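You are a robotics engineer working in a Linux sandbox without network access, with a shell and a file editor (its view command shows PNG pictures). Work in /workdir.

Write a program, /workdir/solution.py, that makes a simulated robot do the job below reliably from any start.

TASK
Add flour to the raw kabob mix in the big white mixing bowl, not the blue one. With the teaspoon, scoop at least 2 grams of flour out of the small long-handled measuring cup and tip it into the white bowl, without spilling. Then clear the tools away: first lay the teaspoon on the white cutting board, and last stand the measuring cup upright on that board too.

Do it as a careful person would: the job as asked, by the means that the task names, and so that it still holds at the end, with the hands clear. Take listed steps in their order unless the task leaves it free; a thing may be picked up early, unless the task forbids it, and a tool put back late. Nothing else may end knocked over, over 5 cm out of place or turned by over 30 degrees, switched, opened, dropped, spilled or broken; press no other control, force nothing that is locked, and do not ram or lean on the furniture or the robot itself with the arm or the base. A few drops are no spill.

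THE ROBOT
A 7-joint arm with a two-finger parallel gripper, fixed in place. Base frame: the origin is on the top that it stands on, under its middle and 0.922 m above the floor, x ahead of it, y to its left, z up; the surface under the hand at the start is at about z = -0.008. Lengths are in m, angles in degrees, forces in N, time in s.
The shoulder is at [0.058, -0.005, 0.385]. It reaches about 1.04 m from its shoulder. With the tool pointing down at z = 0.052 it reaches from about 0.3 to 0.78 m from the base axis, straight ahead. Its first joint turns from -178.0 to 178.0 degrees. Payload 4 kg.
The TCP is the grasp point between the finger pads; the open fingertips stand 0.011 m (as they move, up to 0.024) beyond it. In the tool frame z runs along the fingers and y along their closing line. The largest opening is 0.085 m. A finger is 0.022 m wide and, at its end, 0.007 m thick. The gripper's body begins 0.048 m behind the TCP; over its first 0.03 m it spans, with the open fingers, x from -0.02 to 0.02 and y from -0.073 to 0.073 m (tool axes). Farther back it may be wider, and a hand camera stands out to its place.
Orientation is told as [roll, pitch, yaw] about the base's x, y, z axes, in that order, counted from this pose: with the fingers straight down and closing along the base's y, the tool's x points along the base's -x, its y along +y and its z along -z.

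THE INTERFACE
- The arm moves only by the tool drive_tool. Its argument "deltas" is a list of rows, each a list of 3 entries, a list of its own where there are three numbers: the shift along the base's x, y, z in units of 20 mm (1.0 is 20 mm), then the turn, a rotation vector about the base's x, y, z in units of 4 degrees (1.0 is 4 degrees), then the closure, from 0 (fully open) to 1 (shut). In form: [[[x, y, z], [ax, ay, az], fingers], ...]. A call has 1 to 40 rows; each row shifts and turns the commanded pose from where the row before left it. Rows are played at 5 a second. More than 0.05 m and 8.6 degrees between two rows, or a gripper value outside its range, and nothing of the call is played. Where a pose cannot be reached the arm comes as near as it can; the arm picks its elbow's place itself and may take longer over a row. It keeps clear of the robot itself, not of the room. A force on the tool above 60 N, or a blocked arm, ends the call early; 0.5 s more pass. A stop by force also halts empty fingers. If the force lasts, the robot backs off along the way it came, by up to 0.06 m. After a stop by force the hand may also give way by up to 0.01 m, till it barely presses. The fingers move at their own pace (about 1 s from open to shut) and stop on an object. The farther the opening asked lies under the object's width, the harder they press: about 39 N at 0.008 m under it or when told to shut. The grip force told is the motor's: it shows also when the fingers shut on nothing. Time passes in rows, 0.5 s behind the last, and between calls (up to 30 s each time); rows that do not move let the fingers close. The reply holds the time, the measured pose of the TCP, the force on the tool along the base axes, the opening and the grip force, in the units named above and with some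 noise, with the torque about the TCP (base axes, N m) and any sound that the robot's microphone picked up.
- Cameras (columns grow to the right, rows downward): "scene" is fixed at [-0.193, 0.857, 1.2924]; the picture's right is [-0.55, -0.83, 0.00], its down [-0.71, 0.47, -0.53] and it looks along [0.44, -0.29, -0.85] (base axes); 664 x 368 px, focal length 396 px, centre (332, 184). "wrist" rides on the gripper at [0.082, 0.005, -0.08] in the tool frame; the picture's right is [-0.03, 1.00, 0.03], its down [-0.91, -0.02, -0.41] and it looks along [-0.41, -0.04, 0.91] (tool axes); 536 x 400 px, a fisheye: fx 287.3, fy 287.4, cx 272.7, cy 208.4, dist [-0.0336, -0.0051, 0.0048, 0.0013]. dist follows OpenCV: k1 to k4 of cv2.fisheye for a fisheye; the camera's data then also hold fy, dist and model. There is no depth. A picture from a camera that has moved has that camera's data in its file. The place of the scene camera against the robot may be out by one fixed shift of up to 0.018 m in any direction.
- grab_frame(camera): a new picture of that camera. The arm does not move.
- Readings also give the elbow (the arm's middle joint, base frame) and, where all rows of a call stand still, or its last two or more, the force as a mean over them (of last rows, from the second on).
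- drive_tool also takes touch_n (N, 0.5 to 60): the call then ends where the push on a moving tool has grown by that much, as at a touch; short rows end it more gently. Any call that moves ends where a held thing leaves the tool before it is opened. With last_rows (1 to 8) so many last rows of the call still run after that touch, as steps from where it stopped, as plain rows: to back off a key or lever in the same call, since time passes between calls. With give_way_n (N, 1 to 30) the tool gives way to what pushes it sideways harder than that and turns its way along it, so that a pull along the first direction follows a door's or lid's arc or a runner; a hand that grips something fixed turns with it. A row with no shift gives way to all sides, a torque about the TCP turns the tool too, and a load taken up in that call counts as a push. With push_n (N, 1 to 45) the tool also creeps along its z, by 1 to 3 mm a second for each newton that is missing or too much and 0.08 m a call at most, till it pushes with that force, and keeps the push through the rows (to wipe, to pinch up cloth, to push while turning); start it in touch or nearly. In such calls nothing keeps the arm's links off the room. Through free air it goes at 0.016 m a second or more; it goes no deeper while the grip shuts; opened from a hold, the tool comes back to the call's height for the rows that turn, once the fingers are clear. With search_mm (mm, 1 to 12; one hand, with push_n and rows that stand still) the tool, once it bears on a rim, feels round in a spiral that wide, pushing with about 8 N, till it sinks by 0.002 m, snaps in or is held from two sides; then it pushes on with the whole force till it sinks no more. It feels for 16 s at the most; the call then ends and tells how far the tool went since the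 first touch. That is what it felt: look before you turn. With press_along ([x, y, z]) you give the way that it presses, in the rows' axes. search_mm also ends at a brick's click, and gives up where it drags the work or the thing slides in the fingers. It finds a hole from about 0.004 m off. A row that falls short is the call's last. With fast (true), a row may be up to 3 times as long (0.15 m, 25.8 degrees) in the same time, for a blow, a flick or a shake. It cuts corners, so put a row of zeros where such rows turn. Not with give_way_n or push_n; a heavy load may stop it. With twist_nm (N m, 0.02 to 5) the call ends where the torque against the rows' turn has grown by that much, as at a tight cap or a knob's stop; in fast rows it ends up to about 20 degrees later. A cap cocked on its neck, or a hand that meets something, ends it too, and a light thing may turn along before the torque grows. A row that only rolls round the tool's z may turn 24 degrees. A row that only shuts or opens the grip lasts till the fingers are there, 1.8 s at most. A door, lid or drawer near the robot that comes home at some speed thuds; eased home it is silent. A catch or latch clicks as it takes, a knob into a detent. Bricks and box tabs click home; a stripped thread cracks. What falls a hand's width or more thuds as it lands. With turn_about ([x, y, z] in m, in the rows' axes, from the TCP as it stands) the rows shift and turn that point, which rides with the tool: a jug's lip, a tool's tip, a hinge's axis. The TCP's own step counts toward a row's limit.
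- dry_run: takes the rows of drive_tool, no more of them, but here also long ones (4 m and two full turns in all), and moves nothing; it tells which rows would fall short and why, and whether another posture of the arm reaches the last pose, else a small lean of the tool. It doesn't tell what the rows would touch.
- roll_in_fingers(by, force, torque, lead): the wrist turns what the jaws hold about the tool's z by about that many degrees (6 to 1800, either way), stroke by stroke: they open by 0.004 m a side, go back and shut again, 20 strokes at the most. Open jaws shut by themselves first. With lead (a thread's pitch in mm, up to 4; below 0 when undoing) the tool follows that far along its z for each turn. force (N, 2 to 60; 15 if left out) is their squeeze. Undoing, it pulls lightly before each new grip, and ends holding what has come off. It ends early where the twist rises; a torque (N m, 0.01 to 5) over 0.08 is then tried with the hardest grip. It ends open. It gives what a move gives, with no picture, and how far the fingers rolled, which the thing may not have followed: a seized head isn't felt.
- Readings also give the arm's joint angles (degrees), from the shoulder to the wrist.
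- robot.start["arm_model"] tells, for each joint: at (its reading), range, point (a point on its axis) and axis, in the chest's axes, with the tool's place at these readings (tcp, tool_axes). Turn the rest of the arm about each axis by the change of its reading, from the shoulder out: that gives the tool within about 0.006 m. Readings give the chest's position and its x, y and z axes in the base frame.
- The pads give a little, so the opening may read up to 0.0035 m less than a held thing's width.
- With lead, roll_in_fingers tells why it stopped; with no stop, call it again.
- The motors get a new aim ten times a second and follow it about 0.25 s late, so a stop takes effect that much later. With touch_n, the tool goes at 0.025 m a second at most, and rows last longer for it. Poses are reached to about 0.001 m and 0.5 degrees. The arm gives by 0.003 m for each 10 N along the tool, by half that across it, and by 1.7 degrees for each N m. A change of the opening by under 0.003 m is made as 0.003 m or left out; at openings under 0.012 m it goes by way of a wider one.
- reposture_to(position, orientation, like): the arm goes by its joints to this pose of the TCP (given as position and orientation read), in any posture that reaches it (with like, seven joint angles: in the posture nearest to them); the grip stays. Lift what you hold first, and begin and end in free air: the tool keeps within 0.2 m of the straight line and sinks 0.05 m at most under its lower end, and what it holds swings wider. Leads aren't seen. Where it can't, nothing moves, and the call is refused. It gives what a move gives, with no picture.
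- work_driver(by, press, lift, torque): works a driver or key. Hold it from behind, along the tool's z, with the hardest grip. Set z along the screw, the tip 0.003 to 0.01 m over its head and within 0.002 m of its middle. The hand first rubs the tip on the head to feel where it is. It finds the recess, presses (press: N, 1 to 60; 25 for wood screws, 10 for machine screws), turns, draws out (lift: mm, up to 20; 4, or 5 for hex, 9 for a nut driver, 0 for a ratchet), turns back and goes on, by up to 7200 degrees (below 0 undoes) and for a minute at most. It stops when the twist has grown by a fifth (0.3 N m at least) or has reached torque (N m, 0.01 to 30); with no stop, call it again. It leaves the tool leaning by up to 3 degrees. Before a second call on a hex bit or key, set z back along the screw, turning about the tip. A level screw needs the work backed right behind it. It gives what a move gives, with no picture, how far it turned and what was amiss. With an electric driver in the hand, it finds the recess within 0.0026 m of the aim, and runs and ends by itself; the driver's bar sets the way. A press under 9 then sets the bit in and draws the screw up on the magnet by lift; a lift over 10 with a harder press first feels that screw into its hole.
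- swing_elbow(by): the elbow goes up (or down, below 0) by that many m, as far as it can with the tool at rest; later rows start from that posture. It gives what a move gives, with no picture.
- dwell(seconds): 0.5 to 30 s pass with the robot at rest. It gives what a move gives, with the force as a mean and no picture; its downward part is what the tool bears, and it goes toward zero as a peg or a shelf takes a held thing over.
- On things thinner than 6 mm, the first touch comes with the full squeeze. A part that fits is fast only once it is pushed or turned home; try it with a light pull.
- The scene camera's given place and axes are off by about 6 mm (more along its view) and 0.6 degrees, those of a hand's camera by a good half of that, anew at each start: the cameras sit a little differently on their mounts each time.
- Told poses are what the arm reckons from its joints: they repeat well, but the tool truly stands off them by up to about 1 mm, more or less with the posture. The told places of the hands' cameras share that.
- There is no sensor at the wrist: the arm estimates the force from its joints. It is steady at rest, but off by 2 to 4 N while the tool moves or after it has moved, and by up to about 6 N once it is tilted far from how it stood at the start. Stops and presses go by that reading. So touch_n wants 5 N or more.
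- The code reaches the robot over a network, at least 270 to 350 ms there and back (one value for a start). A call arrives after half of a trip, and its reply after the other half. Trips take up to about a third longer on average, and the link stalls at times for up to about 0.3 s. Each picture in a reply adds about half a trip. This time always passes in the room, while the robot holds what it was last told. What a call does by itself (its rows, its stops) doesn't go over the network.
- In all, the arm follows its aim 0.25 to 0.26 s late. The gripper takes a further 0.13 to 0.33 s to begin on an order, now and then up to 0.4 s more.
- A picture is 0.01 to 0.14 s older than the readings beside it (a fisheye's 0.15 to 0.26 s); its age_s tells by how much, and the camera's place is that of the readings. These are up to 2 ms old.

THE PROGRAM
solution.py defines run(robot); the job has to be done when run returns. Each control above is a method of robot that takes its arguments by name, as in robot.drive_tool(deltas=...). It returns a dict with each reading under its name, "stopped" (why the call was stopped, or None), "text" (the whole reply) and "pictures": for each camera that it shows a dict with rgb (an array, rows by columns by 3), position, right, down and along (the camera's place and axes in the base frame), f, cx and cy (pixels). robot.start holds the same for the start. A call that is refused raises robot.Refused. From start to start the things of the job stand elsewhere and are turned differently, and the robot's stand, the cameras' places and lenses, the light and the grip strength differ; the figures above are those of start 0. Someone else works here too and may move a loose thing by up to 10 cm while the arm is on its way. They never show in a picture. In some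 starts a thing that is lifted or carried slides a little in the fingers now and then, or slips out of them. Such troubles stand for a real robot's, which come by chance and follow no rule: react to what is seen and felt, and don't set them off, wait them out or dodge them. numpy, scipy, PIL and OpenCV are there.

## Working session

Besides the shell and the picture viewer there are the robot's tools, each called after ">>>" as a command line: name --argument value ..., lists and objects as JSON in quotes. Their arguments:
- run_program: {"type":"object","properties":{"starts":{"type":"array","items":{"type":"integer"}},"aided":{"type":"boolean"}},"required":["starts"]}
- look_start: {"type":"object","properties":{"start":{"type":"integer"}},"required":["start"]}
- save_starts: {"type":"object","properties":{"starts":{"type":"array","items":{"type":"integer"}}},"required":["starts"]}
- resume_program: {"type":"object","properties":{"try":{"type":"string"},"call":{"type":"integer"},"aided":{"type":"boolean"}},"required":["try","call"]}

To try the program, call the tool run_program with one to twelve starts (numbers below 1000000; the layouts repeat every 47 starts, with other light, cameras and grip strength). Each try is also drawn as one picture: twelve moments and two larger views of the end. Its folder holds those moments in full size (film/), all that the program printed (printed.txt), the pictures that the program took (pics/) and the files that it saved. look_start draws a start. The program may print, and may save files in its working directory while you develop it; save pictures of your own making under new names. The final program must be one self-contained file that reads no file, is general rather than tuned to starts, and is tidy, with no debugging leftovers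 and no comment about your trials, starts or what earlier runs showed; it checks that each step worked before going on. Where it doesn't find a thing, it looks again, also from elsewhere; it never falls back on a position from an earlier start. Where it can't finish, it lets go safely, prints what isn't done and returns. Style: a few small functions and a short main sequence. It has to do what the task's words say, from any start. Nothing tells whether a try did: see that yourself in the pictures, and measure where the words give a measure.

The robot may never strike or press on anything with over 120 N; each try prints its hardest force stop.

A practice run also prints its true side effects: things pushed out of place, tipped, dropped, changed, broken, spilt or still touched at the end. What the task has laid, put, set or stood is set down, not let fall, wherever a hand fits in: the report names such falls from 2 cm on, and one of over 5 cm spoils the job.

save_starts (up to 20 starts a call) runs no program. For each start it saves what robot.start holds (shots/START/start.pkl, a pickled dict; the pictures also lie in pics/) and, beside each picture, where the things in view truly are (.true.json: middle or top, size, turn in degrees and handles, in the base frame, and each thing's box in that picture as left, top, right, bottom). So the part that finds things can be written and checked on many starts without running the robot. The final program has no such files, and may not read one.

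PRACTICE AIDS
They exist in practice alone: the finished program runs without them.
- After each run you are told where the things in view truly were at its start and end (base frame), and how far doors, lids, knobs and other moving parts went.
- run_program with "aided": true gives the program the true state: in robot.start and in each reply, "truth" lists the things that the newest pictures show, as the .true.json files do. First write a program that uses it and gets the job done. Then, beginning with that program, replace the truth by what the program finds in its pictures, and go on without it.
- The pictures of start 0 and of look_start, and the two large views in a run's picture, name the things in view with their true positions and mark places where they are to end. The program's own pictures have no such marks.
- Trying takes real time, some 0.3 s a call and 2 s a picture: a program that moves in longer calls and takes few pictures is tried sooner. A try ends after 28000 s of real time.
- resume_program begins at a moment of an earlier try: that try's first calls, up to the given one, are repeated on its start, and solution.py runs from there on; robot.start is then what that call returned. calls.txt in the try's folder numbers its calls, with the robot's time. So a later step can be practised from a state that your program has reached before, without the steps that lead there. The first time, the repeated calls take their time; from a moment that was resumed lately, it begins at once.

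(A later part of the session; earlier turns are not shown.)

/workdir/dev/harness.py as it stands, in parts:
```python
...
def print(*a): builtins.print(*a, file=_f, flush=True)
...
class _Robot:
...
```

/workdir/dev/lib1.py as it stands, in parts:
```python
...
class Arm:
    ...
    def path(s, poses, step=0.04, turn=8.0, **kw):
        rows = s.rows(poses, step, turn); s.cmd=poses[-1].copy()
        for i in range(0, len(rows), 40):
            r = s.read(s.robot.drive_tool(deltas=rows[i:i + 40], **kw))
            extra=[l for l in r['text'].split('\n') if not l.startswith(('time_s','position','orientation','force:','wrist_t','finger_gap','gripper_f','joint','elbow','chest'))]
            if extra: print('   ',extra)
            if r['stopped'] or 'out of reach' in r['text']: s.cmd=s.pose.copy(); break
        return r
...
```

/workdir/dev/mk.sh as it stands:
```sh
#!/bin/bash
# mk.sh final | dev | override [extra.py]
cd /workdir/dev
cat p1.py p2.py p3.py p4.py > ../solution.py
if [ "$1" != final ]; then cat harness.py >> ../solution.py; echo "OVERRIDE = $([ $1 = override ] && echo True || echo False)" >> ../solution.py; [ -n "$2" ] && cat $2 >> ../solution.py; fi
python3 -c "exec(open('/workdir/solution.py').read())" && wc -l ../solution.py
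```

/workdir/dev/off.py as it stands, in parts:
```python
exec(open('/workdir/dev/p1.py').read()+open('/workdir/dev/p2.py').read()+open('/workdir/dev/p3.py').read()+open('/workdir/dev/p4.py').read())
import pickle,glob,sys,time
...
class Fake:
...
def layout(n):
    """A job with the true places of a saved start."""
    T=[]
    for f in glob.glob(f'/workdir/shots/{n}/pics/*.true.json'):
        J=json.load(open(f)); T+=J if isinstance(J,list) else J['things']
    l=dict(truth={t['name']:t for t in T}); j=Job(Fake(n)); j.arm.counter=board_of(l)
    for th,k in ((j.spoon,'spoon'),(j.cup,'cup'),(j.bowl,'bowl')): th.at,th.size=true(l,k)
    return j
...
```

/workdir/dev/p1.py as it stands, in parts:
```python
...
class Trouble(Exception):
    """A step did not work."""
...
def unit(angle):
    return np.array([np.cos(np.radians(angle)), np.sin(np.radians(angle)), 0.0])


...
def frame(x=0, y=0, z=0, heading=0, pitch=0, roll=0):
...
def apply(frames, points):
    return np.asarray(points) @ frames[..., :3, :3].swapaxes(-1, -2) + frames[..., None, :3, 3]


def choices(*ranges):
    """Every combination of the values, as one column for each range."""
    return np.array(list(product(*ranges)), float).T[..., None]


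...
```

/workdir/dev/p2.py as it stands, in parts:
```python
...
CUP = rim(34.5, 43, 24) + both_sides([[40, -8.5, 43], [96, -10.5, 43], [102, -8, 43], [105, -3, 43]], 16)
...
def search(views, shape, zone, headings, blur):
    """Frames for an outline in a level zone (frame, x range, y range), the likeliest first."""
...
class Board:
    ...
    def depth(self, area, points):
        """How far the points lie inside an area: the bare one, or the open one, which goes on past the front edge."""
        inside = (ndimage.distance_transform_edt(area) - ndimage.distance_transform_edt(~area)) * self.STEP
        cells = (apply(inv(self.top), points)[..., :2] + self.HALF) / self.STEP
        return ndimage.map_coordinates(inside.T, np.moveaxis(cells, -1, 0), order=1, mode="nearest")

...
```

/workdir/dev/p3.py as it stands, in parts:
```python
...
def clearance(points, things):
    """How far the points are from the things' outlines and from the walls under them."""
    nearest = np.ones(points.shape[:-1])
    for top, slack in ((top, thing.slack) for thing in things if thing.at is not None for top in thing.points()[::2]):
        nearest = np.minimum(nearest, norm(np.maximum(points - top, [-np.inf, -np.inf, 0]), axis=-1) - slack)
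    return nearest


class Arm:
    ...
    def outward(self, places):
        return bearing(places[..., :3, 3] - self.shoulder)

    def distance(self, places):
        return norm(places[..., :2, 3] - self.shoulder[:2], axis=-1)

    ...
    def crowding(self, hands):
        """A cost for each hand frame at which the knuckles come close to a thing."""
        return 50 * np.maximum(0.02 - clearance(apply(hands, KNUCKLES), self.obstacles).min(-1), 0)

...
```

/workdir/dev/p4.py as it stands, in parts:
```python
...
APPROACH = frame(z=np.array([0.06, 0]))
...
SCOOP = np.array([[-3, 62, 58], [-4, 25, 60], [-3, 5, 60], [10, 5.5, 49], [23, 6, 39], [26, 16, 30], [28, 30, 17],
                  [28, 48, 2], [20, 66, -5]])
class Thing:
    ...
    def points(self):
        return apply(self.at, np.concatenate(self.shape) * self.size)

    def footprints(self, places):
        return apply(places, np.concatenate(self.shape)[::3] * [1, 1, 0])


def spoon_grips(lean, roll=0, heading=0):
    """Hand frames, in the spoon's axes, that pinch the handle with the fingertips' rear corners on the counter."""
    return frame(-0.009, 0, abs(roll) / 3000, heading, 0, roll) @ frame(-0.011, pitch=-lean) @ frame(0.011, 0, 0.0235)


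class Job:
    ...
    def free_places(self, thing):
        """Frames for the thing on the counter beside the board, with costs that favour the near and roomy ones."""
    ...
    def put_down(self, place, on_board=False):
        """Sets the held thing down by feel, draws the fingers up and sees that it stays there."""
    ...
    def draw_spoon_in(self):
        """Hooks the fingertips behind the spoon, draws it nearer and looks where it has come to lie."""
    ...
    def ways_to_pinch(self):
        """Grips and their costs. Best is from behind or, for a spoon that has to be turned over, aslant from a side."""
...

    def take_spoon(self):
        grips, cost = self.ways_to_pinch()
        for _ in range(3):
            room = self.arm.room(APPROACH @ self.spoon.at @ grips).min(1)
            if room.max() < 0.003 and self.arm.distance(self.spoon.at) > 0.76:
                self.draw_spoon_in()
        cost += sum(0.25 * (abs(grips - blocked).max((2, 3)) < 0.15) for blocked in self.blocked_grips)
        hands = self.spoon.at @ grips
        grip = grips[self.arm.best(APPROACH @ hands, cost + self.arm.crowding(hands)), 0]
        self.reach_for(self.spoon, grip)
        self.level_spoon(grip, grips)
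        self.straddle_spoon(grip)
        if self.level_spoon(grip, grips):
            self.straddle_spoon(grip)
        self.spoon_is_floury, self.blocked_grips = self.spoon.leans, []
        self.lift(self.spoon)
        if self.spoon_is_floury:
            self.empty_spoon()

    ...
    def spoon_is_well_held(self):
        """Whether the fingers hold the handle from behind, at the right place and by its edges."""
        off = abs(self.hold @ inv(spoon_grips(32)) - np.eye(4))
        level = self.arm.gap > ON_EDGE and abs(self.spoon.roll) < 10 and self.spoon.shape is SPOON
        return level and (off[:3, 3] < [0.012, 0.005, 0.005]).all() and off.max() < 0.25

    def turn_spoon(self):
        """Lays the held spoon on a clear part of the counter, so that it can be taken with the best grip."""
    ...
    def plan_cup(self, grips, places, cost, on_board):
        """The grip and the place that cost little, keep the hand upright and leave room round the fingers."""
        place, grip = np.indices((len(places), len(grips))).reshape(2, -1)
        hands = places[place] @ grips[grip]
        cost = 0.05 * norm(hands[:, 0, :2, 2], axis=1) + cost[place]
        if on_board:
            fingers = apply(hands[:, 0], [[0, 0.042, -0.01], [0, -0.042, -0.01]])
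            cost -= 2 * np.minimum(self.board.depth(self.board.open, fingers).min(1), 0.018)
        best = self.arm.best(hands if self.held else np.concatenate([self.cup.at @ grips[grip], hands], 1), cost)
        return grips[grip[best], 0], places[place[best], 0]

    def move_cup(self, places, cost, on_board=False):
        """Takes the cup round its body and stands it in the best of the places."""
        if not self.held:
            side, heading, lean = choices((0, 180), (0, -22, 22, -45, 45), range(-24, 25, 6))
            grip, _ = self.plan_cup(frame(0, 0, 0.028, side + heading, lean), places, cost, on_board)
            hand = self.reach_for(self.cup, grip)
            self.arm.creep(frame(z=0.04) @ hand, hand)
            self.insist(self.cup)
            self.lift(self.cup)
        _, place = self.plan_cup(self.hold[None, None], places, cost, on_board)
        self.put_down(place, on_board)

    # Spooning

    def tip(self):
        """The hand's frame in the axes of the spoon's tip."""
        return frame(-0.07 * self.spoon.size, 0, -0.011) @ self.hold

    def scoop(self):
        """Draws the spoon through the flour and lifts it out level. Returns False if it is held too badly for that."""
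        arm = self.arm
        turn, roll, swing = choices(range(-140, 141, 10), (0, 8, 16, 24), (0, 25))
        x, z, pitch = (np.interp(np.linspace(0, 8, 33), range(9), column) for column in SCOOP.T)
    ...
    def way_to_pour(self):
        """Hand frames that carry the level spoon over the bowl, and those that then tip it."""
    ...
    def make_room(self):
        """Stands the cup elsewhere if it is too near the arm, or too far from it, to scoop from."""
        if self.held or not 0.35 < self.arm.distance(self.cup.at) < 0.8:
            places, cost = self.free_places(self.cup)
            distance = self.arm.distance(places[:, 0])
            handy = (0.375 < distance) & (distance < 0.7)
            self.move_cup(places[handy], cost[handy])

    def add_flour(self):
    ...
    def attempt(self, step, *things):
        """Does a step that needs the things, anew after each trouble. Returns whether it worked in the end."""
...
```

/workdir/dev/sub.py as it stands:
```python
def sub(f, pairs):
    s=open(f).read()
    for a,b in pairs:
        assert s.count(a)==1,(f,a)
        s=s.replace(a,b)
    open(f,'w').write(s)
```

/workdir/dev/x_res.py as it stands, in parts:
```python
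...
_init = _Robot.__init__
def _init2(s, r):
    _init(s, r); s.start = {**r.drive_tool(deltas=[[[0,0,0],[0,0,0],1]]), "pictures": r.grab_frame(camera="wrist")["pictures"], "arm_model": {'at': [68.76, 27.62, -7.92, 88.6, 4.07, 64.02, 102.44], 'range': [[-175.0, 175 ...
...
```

View /workdir/dev/m.png

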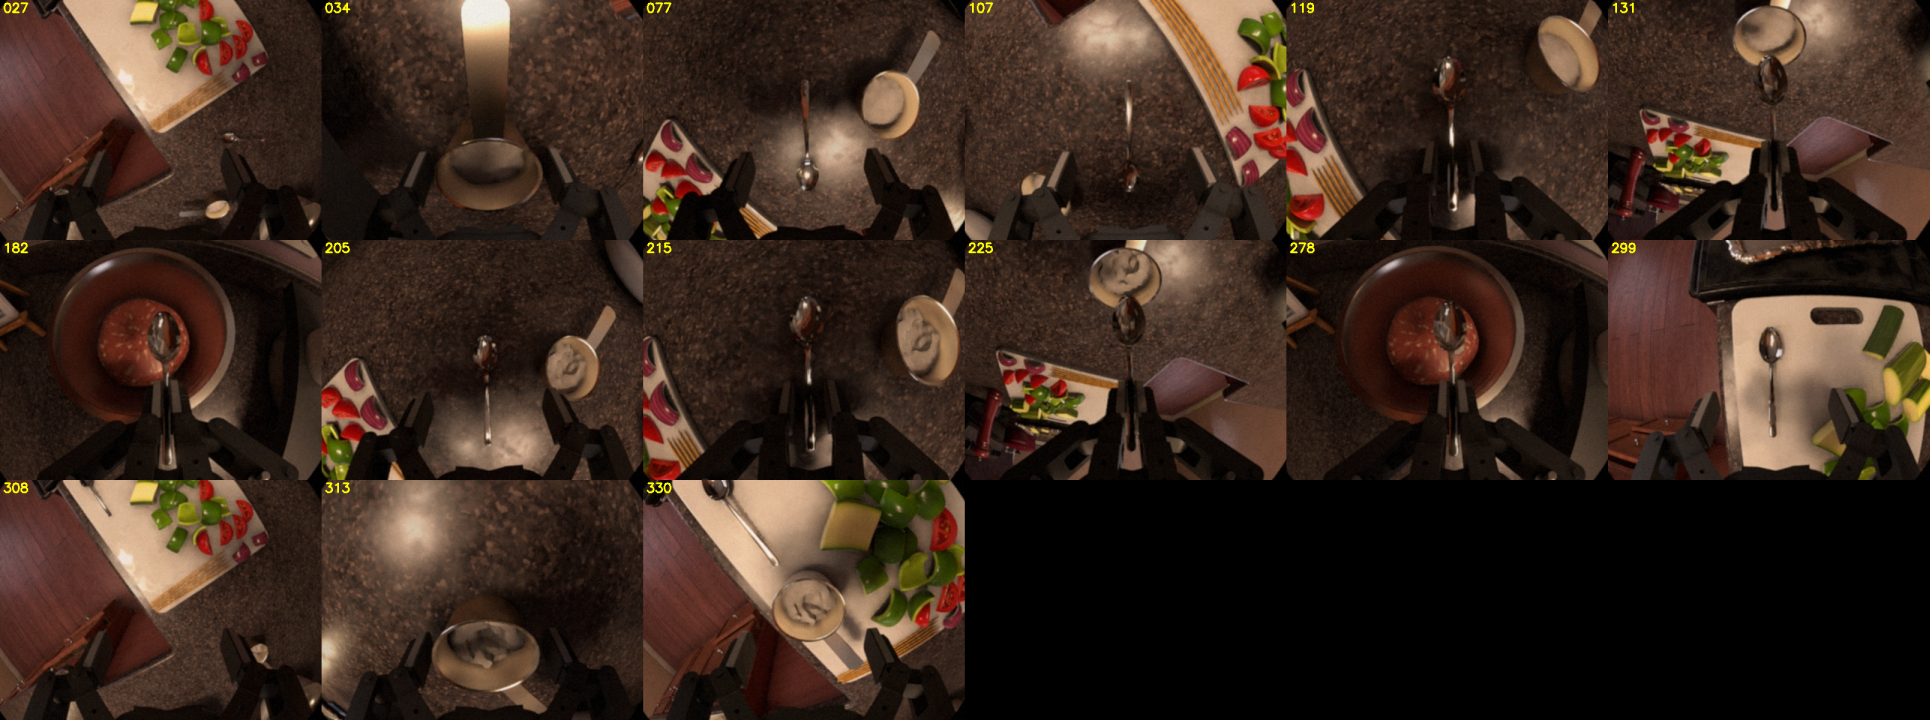

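```bash
cd /workdir/dev && cat > dry2.py <<'E'
# spoon moved by 5..10 cm (also from a re-laid place, also under the cup's handle); only the take is simulated
from off import *
import off, traceback
def dry(n,seed):
    j=layout(n); a=j.arm; B=a.counter; out=[]; rng=np.random.default_rng(seed*100+n)
    def setp(h):
        hd,p,r=Rotation.from_matrix(h[:3,:3]).as_euler('ZYX',degrees=True)
        a.reading=dict(a.reading,position=h[:3,3],orientation=[-r,-p,hd-180],stopped=None); a.aim=h; return a.reading
    a.drive=lambda *H,**k:(setp(H[-1]),False)[1]
    j.robot.reposture_to=lambda position,orientation,like:setp(frame(*position,orientation[2]+180,-orientation[1],-orientation[0]))
    a.lower=lambda h:(setp(h),0)[1]
    a.grip=lambda o:(a.reading.update(finger_gap=max(o,.007)),setattr(a,'opening',o))
    j.snap=lambda **k:None; j.check=lambda *x:True; j.check_hold=lambda v:True; j.see_board=lambda:None
    def creep(*H):
        if traceback.extract_stack()[-2].name=='draw_spoon_in':
            d=H[1][:3,3]-H[0][:3,3]; c=min(norm((apply(frame(*d*s),j.spoon.points())-j.cup.at[:3,3])[:,:2],axis=1).min()-.03 for s in np.linspace(0,.67,8))
            j.spoon.at=frame(*d*.67)@j.spoon.at; out.append('draw'+('(HITS CUP)' if c<0 else ''))
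        if traceback.extract_stack()[-2].name=='move_cup':
            F=apply(H[-1],list(product((-.011,.011),(-.05,-.034,.034,.05),[-.013]))); c=norm((F[:,None]-j.spoon.points())[...,:2],axis=-1).min()
            out.append('cup aside'+('(FINGER %d)'%(c*1000) if c<.01 else ''))
        setp(H[-1])
    a.creep=creep; j.seek=lambda t:setattr(t,'lost',False); off.print=lambda *x:None
    for t in (j.spoon,j.cup,j.bowl): t.lost=False
    j.make_room()
    if seed%2: j.take_spoon(); j.turn_spoon()
    out.clear(); th=j.spoon; at0=th.at
    for _ in range(200):
        th.at=frame(*(unit(rng.uniform(0,360))*rng.uniform(.04,.1)))@at0@frame(heading=rng.uniform(-20,20))
        q=apply(inv(B),th.points()); D=lambda t:norm((th.points()-t.at[:3,3])[:,:2],axis=1).min()
        if q[:,0].min()>.22 and np.maximum(q[:,0]-.29,q[:,1]+.17).min()>0 and D(j.cup)>.036 and D(j.bowl)>.09: break
    else: th.at=at0
    info='r %.2f cup %.3f bowl %.3f'%(a.distance(th.at),norm((th.at@frame(-.02)-j.cup.at)[:2,3]),norm((th.at@frame(-.02)-j.bowl.at)[:2,3]))
    try:
        j.take_spoon()
        h=j.taken_from@j.hold; K=apply(h,list(product((-.011,.011),(-.036,-.02,.02,.036),[.032]))+list(product((-.011,.011),(-.02,.02),[-.02,0,.016])))
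        c=clearance(K,[j.cup]).min(); inside=((norm((K-j.cup.at[:3,3])[:,:2],axis=1)<.035)&(K[:,2]<j.cup.at[2,3]+.043)).any()
        if c<.004 or inside: out.append('TOUCH %d'%(c*1000))
        if not j.spoon_is_well_held(): j.turn_spoon(); j.take_spoon()
        if not j.scoop(): out.append('BADHOLD')
        j.way_to_pour()
    except Trouble as e: out.append('FAIL %s %s'%([s.name for s in traceback.extract_tb(e.__traceback__)][-3],e))
    if out: print(n,seed,info,' '.join(out),flush=True)
if __name__=='__main__':
    from multiprocessing import Pool
    cv2.setNumThreads(1)
    with Pool(2) as p: p.starmap(dry,eval(sys.argv[1]) if len(sys.argv)==2 else [(n,s) for s in eval(sys.argv[2]) for n in eval(sys.argv[1])],1)
E
nproc; time timeout 560 python3 dry2.py 'range(47)' 'range(1,9)' > d2_old.txt; cat d2_old.txt
```

```text
2
26 1 r 0.81 cup 0.225 bowl 0.303 draw
9 2 r 0.81 cup 0.196 bowl 0.472 draw
20 2 r 0.65 cup 0.083 bowl 0.287 TOUCH 3
42 2 r 0.81 cup 0.208 bowl 0.470 draw
19 3 r 0.65 cup 0.080 bowl 0.290 FAIL dry the hand has no room
44 4 r 0.79 cup 0.133 bowl 0.408 FAIL take_spoon the hand has no room
12 5 r 0.85 cup 0.293 bowl 0.474 draw draw
45 5 r 0.80 cup 0.277 bowl 0.512 draw
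20 6 r 0.66 cup 0.068 bowl 0.275 FAIL dry the hand has no room
34 6 r 0.61 cup 0.123 bowl 0.385 FAIL dry the hand has no room
30 7 r 0.58 cup 0.104 bowl 0.297 TOUCH 3
9 8 r 0.80 cup 0.165 bowl 0.438 draw
20 8 r 0.61 cup 0.109 bowl 0.281 TOUCH 3
27 8 r 0.42 cup 0.040 bowl 0.292 TOUCH 2
36 8 r 0.68 cup 0.075 bowl 0.271 FAIL dry the hand has no room
real	3m26.977s
user	6m45.966s
sys	0m2.080s
```

```bash
cd /workdir/dev && cat > /tmp/e.py <<'E'
import sys; sys.path.insert(0,'/workdir/dev')
from sub import sub
sub('/workdir/dev/p4.py',[
('''    def take_spoon(self):
        grips, cost = self.ways_to_pinch()
        for _ in range(3):
            room = self.arm.room(APPROACH @ self.spoon.at @ grips).min(1)
            if room.max() < 0.003 and self.arm.distance(self.spoon.at) > 0.76:
                self.draw_spoon_in()
''','''    def free_spoon(self, grips):
        """If none of the grips has room, stands the cup out of the way or draws the spoon nearer."""
        for _ in range(4):
            hands = APPROACH @ self.spoon.at @ grips
            roomy = (self.arm.room(hands).min(1) > 0.003) & (self.arm.crowding(hands[:, 1]) < 0.6)
            if self.spoon.leans or (roomy.any() and len(self.blocked_grips) < 2):
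                return
            if clearance(self.spoon.points(), [self.cup]).min() < 0.07:
                self.attempt(self.move_cup_aside, self.cup)
                self.blocked_grips = []
            elif self.arm.distance(self.spoon.at) > 0.76:
                self.draw_spoon_in()

    def take_spoon(self):
        grips, cost = self.ways_to_pinch()
        self.free_spoon(grips)
'''),
('''        hands = places[place] @ grips[grip]
        cost = 0.05 * norm(hands[:, 0, :2, 2], axis=1) + cost[place]
        if on_board:
            fingers = apply(hands[:, 0], [[0, 0.042, -0.01], [0, -0.042, -0.01]])
            cost -= 2 * np.minimum(self.board.depth(self.board.open, fingers).min(1), 0.018)
''','''        hands, fingers = places[place] @ grips[grip], [[0, 0.042, -0.01], [0, -0.042, -0.01]]
        from_spoon = clearance(apply(self.cup.at @ grips[:, 0], fingers), [self.spoon]).min(1)
        cost = 0.05 * norm(hands[:, 0, :2, 2], axis=1) + cost[place] - 2 * np.minimum(from_spoon[grip], 0.025)
        if on_board:
            cost -= 2 * np.minimum(self.board.depth(self.board.open, apply(hands[:, 0], fingers)).min(1), 0.018)
'''),
('''        self.put_down(place, on_board)

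    # Spooning
''','''        self.put_down(place, on_board)

    def move_cup_aside(self):
        """Stands the cup at a handy distance from the arm, well away from the spoon and the bowl."""
        places, cost = self.free_places(self.cup)
        apart = clearance(self.cup.footprints(places[:, 0]), [self.spoon, self.bowl]).min(1)
        distance = self.arm.distance(places[:, 0])
        handy = (0.375 < distance) & (distance < 0.7)
        self.move_cup(places[handy], cost[handy] - np.minimum(apart[handy], 0.09))

    # Spooning
'''),
('''            places, cost = self.free_places(self.cup)
            distance = self.arm.distance(places[:, 0])
            handy = (0.375 < distance) & (distance < 0.7)
            self.move_cup(places[handy], cost[handy])
''','''            self.move_cup_aside()
'''),
])
E
python3 /tmp/e.py; awk 'length>120' p?.py; time timeout 560 python3 dry2.py 'range(47)' 'range(1,9)' > d2_new.txt; cat d2_new.txt
```

```text
26 1 r 0.81 cup 0.225 bowl 0.303 draw
27 1 r 0.50 cup 0.182 bowl 0.407 FAIL dry the hand has no room
9 2 r 0.81 cup 0.196 bowl 0.472 draw
20 2 r 0.65 cup 0.083 bowl 0.287 TOUCH 3
27 2 r 0.43 cup 0.179 bowl 0.376 FAIL dry the hand has no room
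42 2 r 0.81 cup 0.208 bowl 0.470 draw
19 3 r 0.65 cup 0.080 bowl 0.290 cup aside
27 3 r 0.41 cup 0.170 bowl 0.363 FAIL dry the hand has no room
27 4 r 0.40 cup 0.178 bowl 0.362 FAIL dry the hand has no room
44 4 r 0.79 cup 0.133 bowl 0.408 cup aside
12 5 r 0.85 cup 0.293 bowl 0.474 draw draw
27 5 r 0.43 cup 0.219 bowl 0.409 FAIL dry the hand has no room
31 5 r 0.66 cup 0.091 bowl 0.296 cup aside
45 5 r 0.80 cup 0.277 bowl 0.512 draw
20 6 r 0.66 cup 0.068 bowl 0.275 cup aside
27 6 r 0.53 cup 0.190 bowl 0.418 FAIL dry the hand has no room
34 6 r 0.61 cup 0.123 bowl 0.385 cup aside
27 7 r 0.47 cup 0.216 bowl 0.422 FAIL dry the hand has no room
30 7 r 0.58 cup 0.104 bowl 0.297 TOUCH 3
9 8 r 0.80 cup 0.165 bowl 0.438 draw
20 8 r 0.61 cup 0.109 bowl 0.281 cup aside
27 8 r 0.42 cup 0.067 bowl 0.292 FAIL dry the hand has no room
36 8 r 0.68 cup 0.075 bowl 0.271 FAIL dry the hand has no room
real	3m38.353s
user	7m3.817s
sys	0m5.968s
```

```bash
cd /workdir/dev && time timeout 570 python3 dry.py 'list(range(47))' '[0]' > d0.txt; grep -c . d0.txt; grep "FAIL\|REACH" d0.txt; python3 - <<'E'
import re
R=[]
for l in open('/workdir/dev/d0.txt'):
    R.append((min(map(int,re.findall(r'scooop:(\d+)',l))),int(l.split()[0]),re.search(r'cup r (\S+)',l)[1]))
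print(sorted(R)[:12])
E
grep "^27 " d0.txt
```

```text
47
27 0 cupb 0.034 planup:9(q6 -10) planup:14 cup r 0.39 [0.48 0.06] takeon:19 turnon:17 takeon:17 scooop:1(q6 -31) FAIL way_to_pour the hand has no room [-140.]
[(1, 5, '0.72'), (1, 25, '0.74'), (1, 27, '0.39'), (1, 33, '0.77'), (2, 26, '0.59'), (2, 36, '0.74'), (4, 20, '0.71'), (5, 23, '0.60'), (5, 31, '0.56'), (6, 30, '0.69'), (7, 13, '0.42'), (8, 44, '0.78')]
27 0 cupb 0.034 planup:9(q6 -10) planup:14 cup r 0.39 [0.48 0.06] takeon:19 turnon:17 takeon:17 scooop:1(q6 -31) FAIL way_to_pour the hand has no room [-140.]
real	1m33.882s
user	2m59.271s
sys	0m2.137s
```

```bash
cd /workdir/dev && cat > /tmp/mr.py <<'E'
import sys; sys.path.insert(0,'/workdir/dev')
from off import *
def mx(j,hold):
    arm=j.arm
    turn, roll, swing = choices(range(-140, 141, 10), (0, 8, 16, 24), (0, 25))
    x, z, pitch = (np.interp(np.linspace(0, 8, 33), range(9), column) for column in SCOOP.T)
    steep, side = np.clip(pitch / 35, 0, 1), np.sign(turn)
    tips = (frame(heading=arm.outward(j.cup.at) + turn - side * swing * (1 - steep))@ frame(x * j.cup.size / 1000, 0, z / 1000, 0, pitch)@ frame(z=-0.003, roll=-side * roll * steep) @ frame(z=0.003))
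    r=arm.room(frame(*j.cup.at[:3,3])@tips[:,::4]@frame(-.07*j.spoon.size,0,-.011)@hold).min(1)
    return [int(1000*r[roll[:,0]<=k].max()) for k in (0,8,16,24)]
R=[]
for n in range(47):
    j=layout(n); R.append((mx(j,spoon_grips(32))[::-1],n,round(float(j.arm.distance(j.cup.at)),2),round(float(norm((j.cup.at-j.bowl.at)[:2,3])),3),mx(j,spoon_grips(24))[-1],mx(j,spoon_grips(40))[-1]))
for r in sorted(R)[:12]: print(r)
E
python3 /tmp/mr.py
```

```text
([-19, -19, -19, -19], 27, 0.28, 0.3, -7, -22)
([14, 9, 9, -20], 36, 0.74, 0.245, 11, 21)
([16, 7, 2, -20], 25, 0.74, 0.231, 11, 14)
([20, 8, -16, -55], 44, 0.78, 0.288, 21, 26)
([23, 15, -9, -48], 33, 0.77, 0.261, 17, 29)
([26, 23, 11, 0], 20, 0.71, 0.228, 23, 30)
([27, 27, 27, 0], 16, 0.72, 0.292, 24, 30)
([27, 27, 27, 1], 5, 0.72, 0.298, 25, 30)
([27, 27, 27, 1], 43, 0.72, 0.315, 24, 30)
([27, 27, 27, 5], 19, 0.72, 0.269, 25, 30)
([27, 27, 27, 9], 22, 0.71, 0.256, 23, 28)
([27, 27, 27, 19], 39, 0.7, 0.307, 25, 30)
```

```bash
cd /workdir/dev && cat > /tmp/e.py <<'E'
import sys; sys.path.insert(0,'/workdir/dev')
from sub import sub
sub('/workdir/dev/p4.py',[
('well away from the spoon and the bowl."""','well away from the spoon."""'),
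('[self.spoon, self.bowl]).min(1)\n        distance','[self.spoon]).min(1)\n        distance'),
('cost[handy] - np.minimum(apart[handy], 0.09))','cost[handy] - np.minimum(apart[handy], by))'),
('def move_cup_aside(self):\n        """Stands the cup at a handy distance from the arm, well away from the spoon."""','def move_cup_aside(self, by=0.0):\n        """Stands the cup at a handy distance from the arm and, if it can, that far from the spoon."""'),
('self.attempt(self.move_cup_aside, self.cup)','self.attempt(lambda: self.move_cup_aside(by=0.09), self.cup)'),
])
E
python3 /tmp/e.py; sed -i "s/extract_tb(e.__traceback__)\]\[-3\]/extract_tb(e.__traceback__)][1:-1]/" dry2.py; python3 dry2.py '[27,36]' 'range(1,13)'; python3 dry2.py '[(19,3),(44,4),(31,5),(20,6),(34,6),(20,8)]'; python3 dry.py '[27]' '[0]'
```

```text
36 8 r 0.68 cup 0.075 bowl 0.271 FAIL ['scoop'] the hand has no room
27 8 r 0.42 cup 0.040 bowl 0.292 TOUCH 2
44 4 r 0.79 cup 0.133 bowl 0.408 cup aside
19 3 r 0.65 cup 0.080 bowl 0.290 cup aside
31 5 r 0.66 cup 0.091 bowl 0.296 cup aside
20 6 r 0.66 cup 0.068 bowl 0.275 cup aside
34 6 r 0.61 cup 0.123 bowl 0.385 cup aside
20 8 r 0.61 cup 0.109 bowl 0.281 cup aside
27 0 cupb 0.037 planup:9(q6 -10) planup:22 cup r 0.39 [0.45 0.03] takeon:19 turnon:17 takeon:17 scooop:14 way_ur:28 scooop:14 way_ur:28 scooop:14 way_ur:28 lay_on:29 planup:9 planup:26 [-100. -100. -100.]
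```

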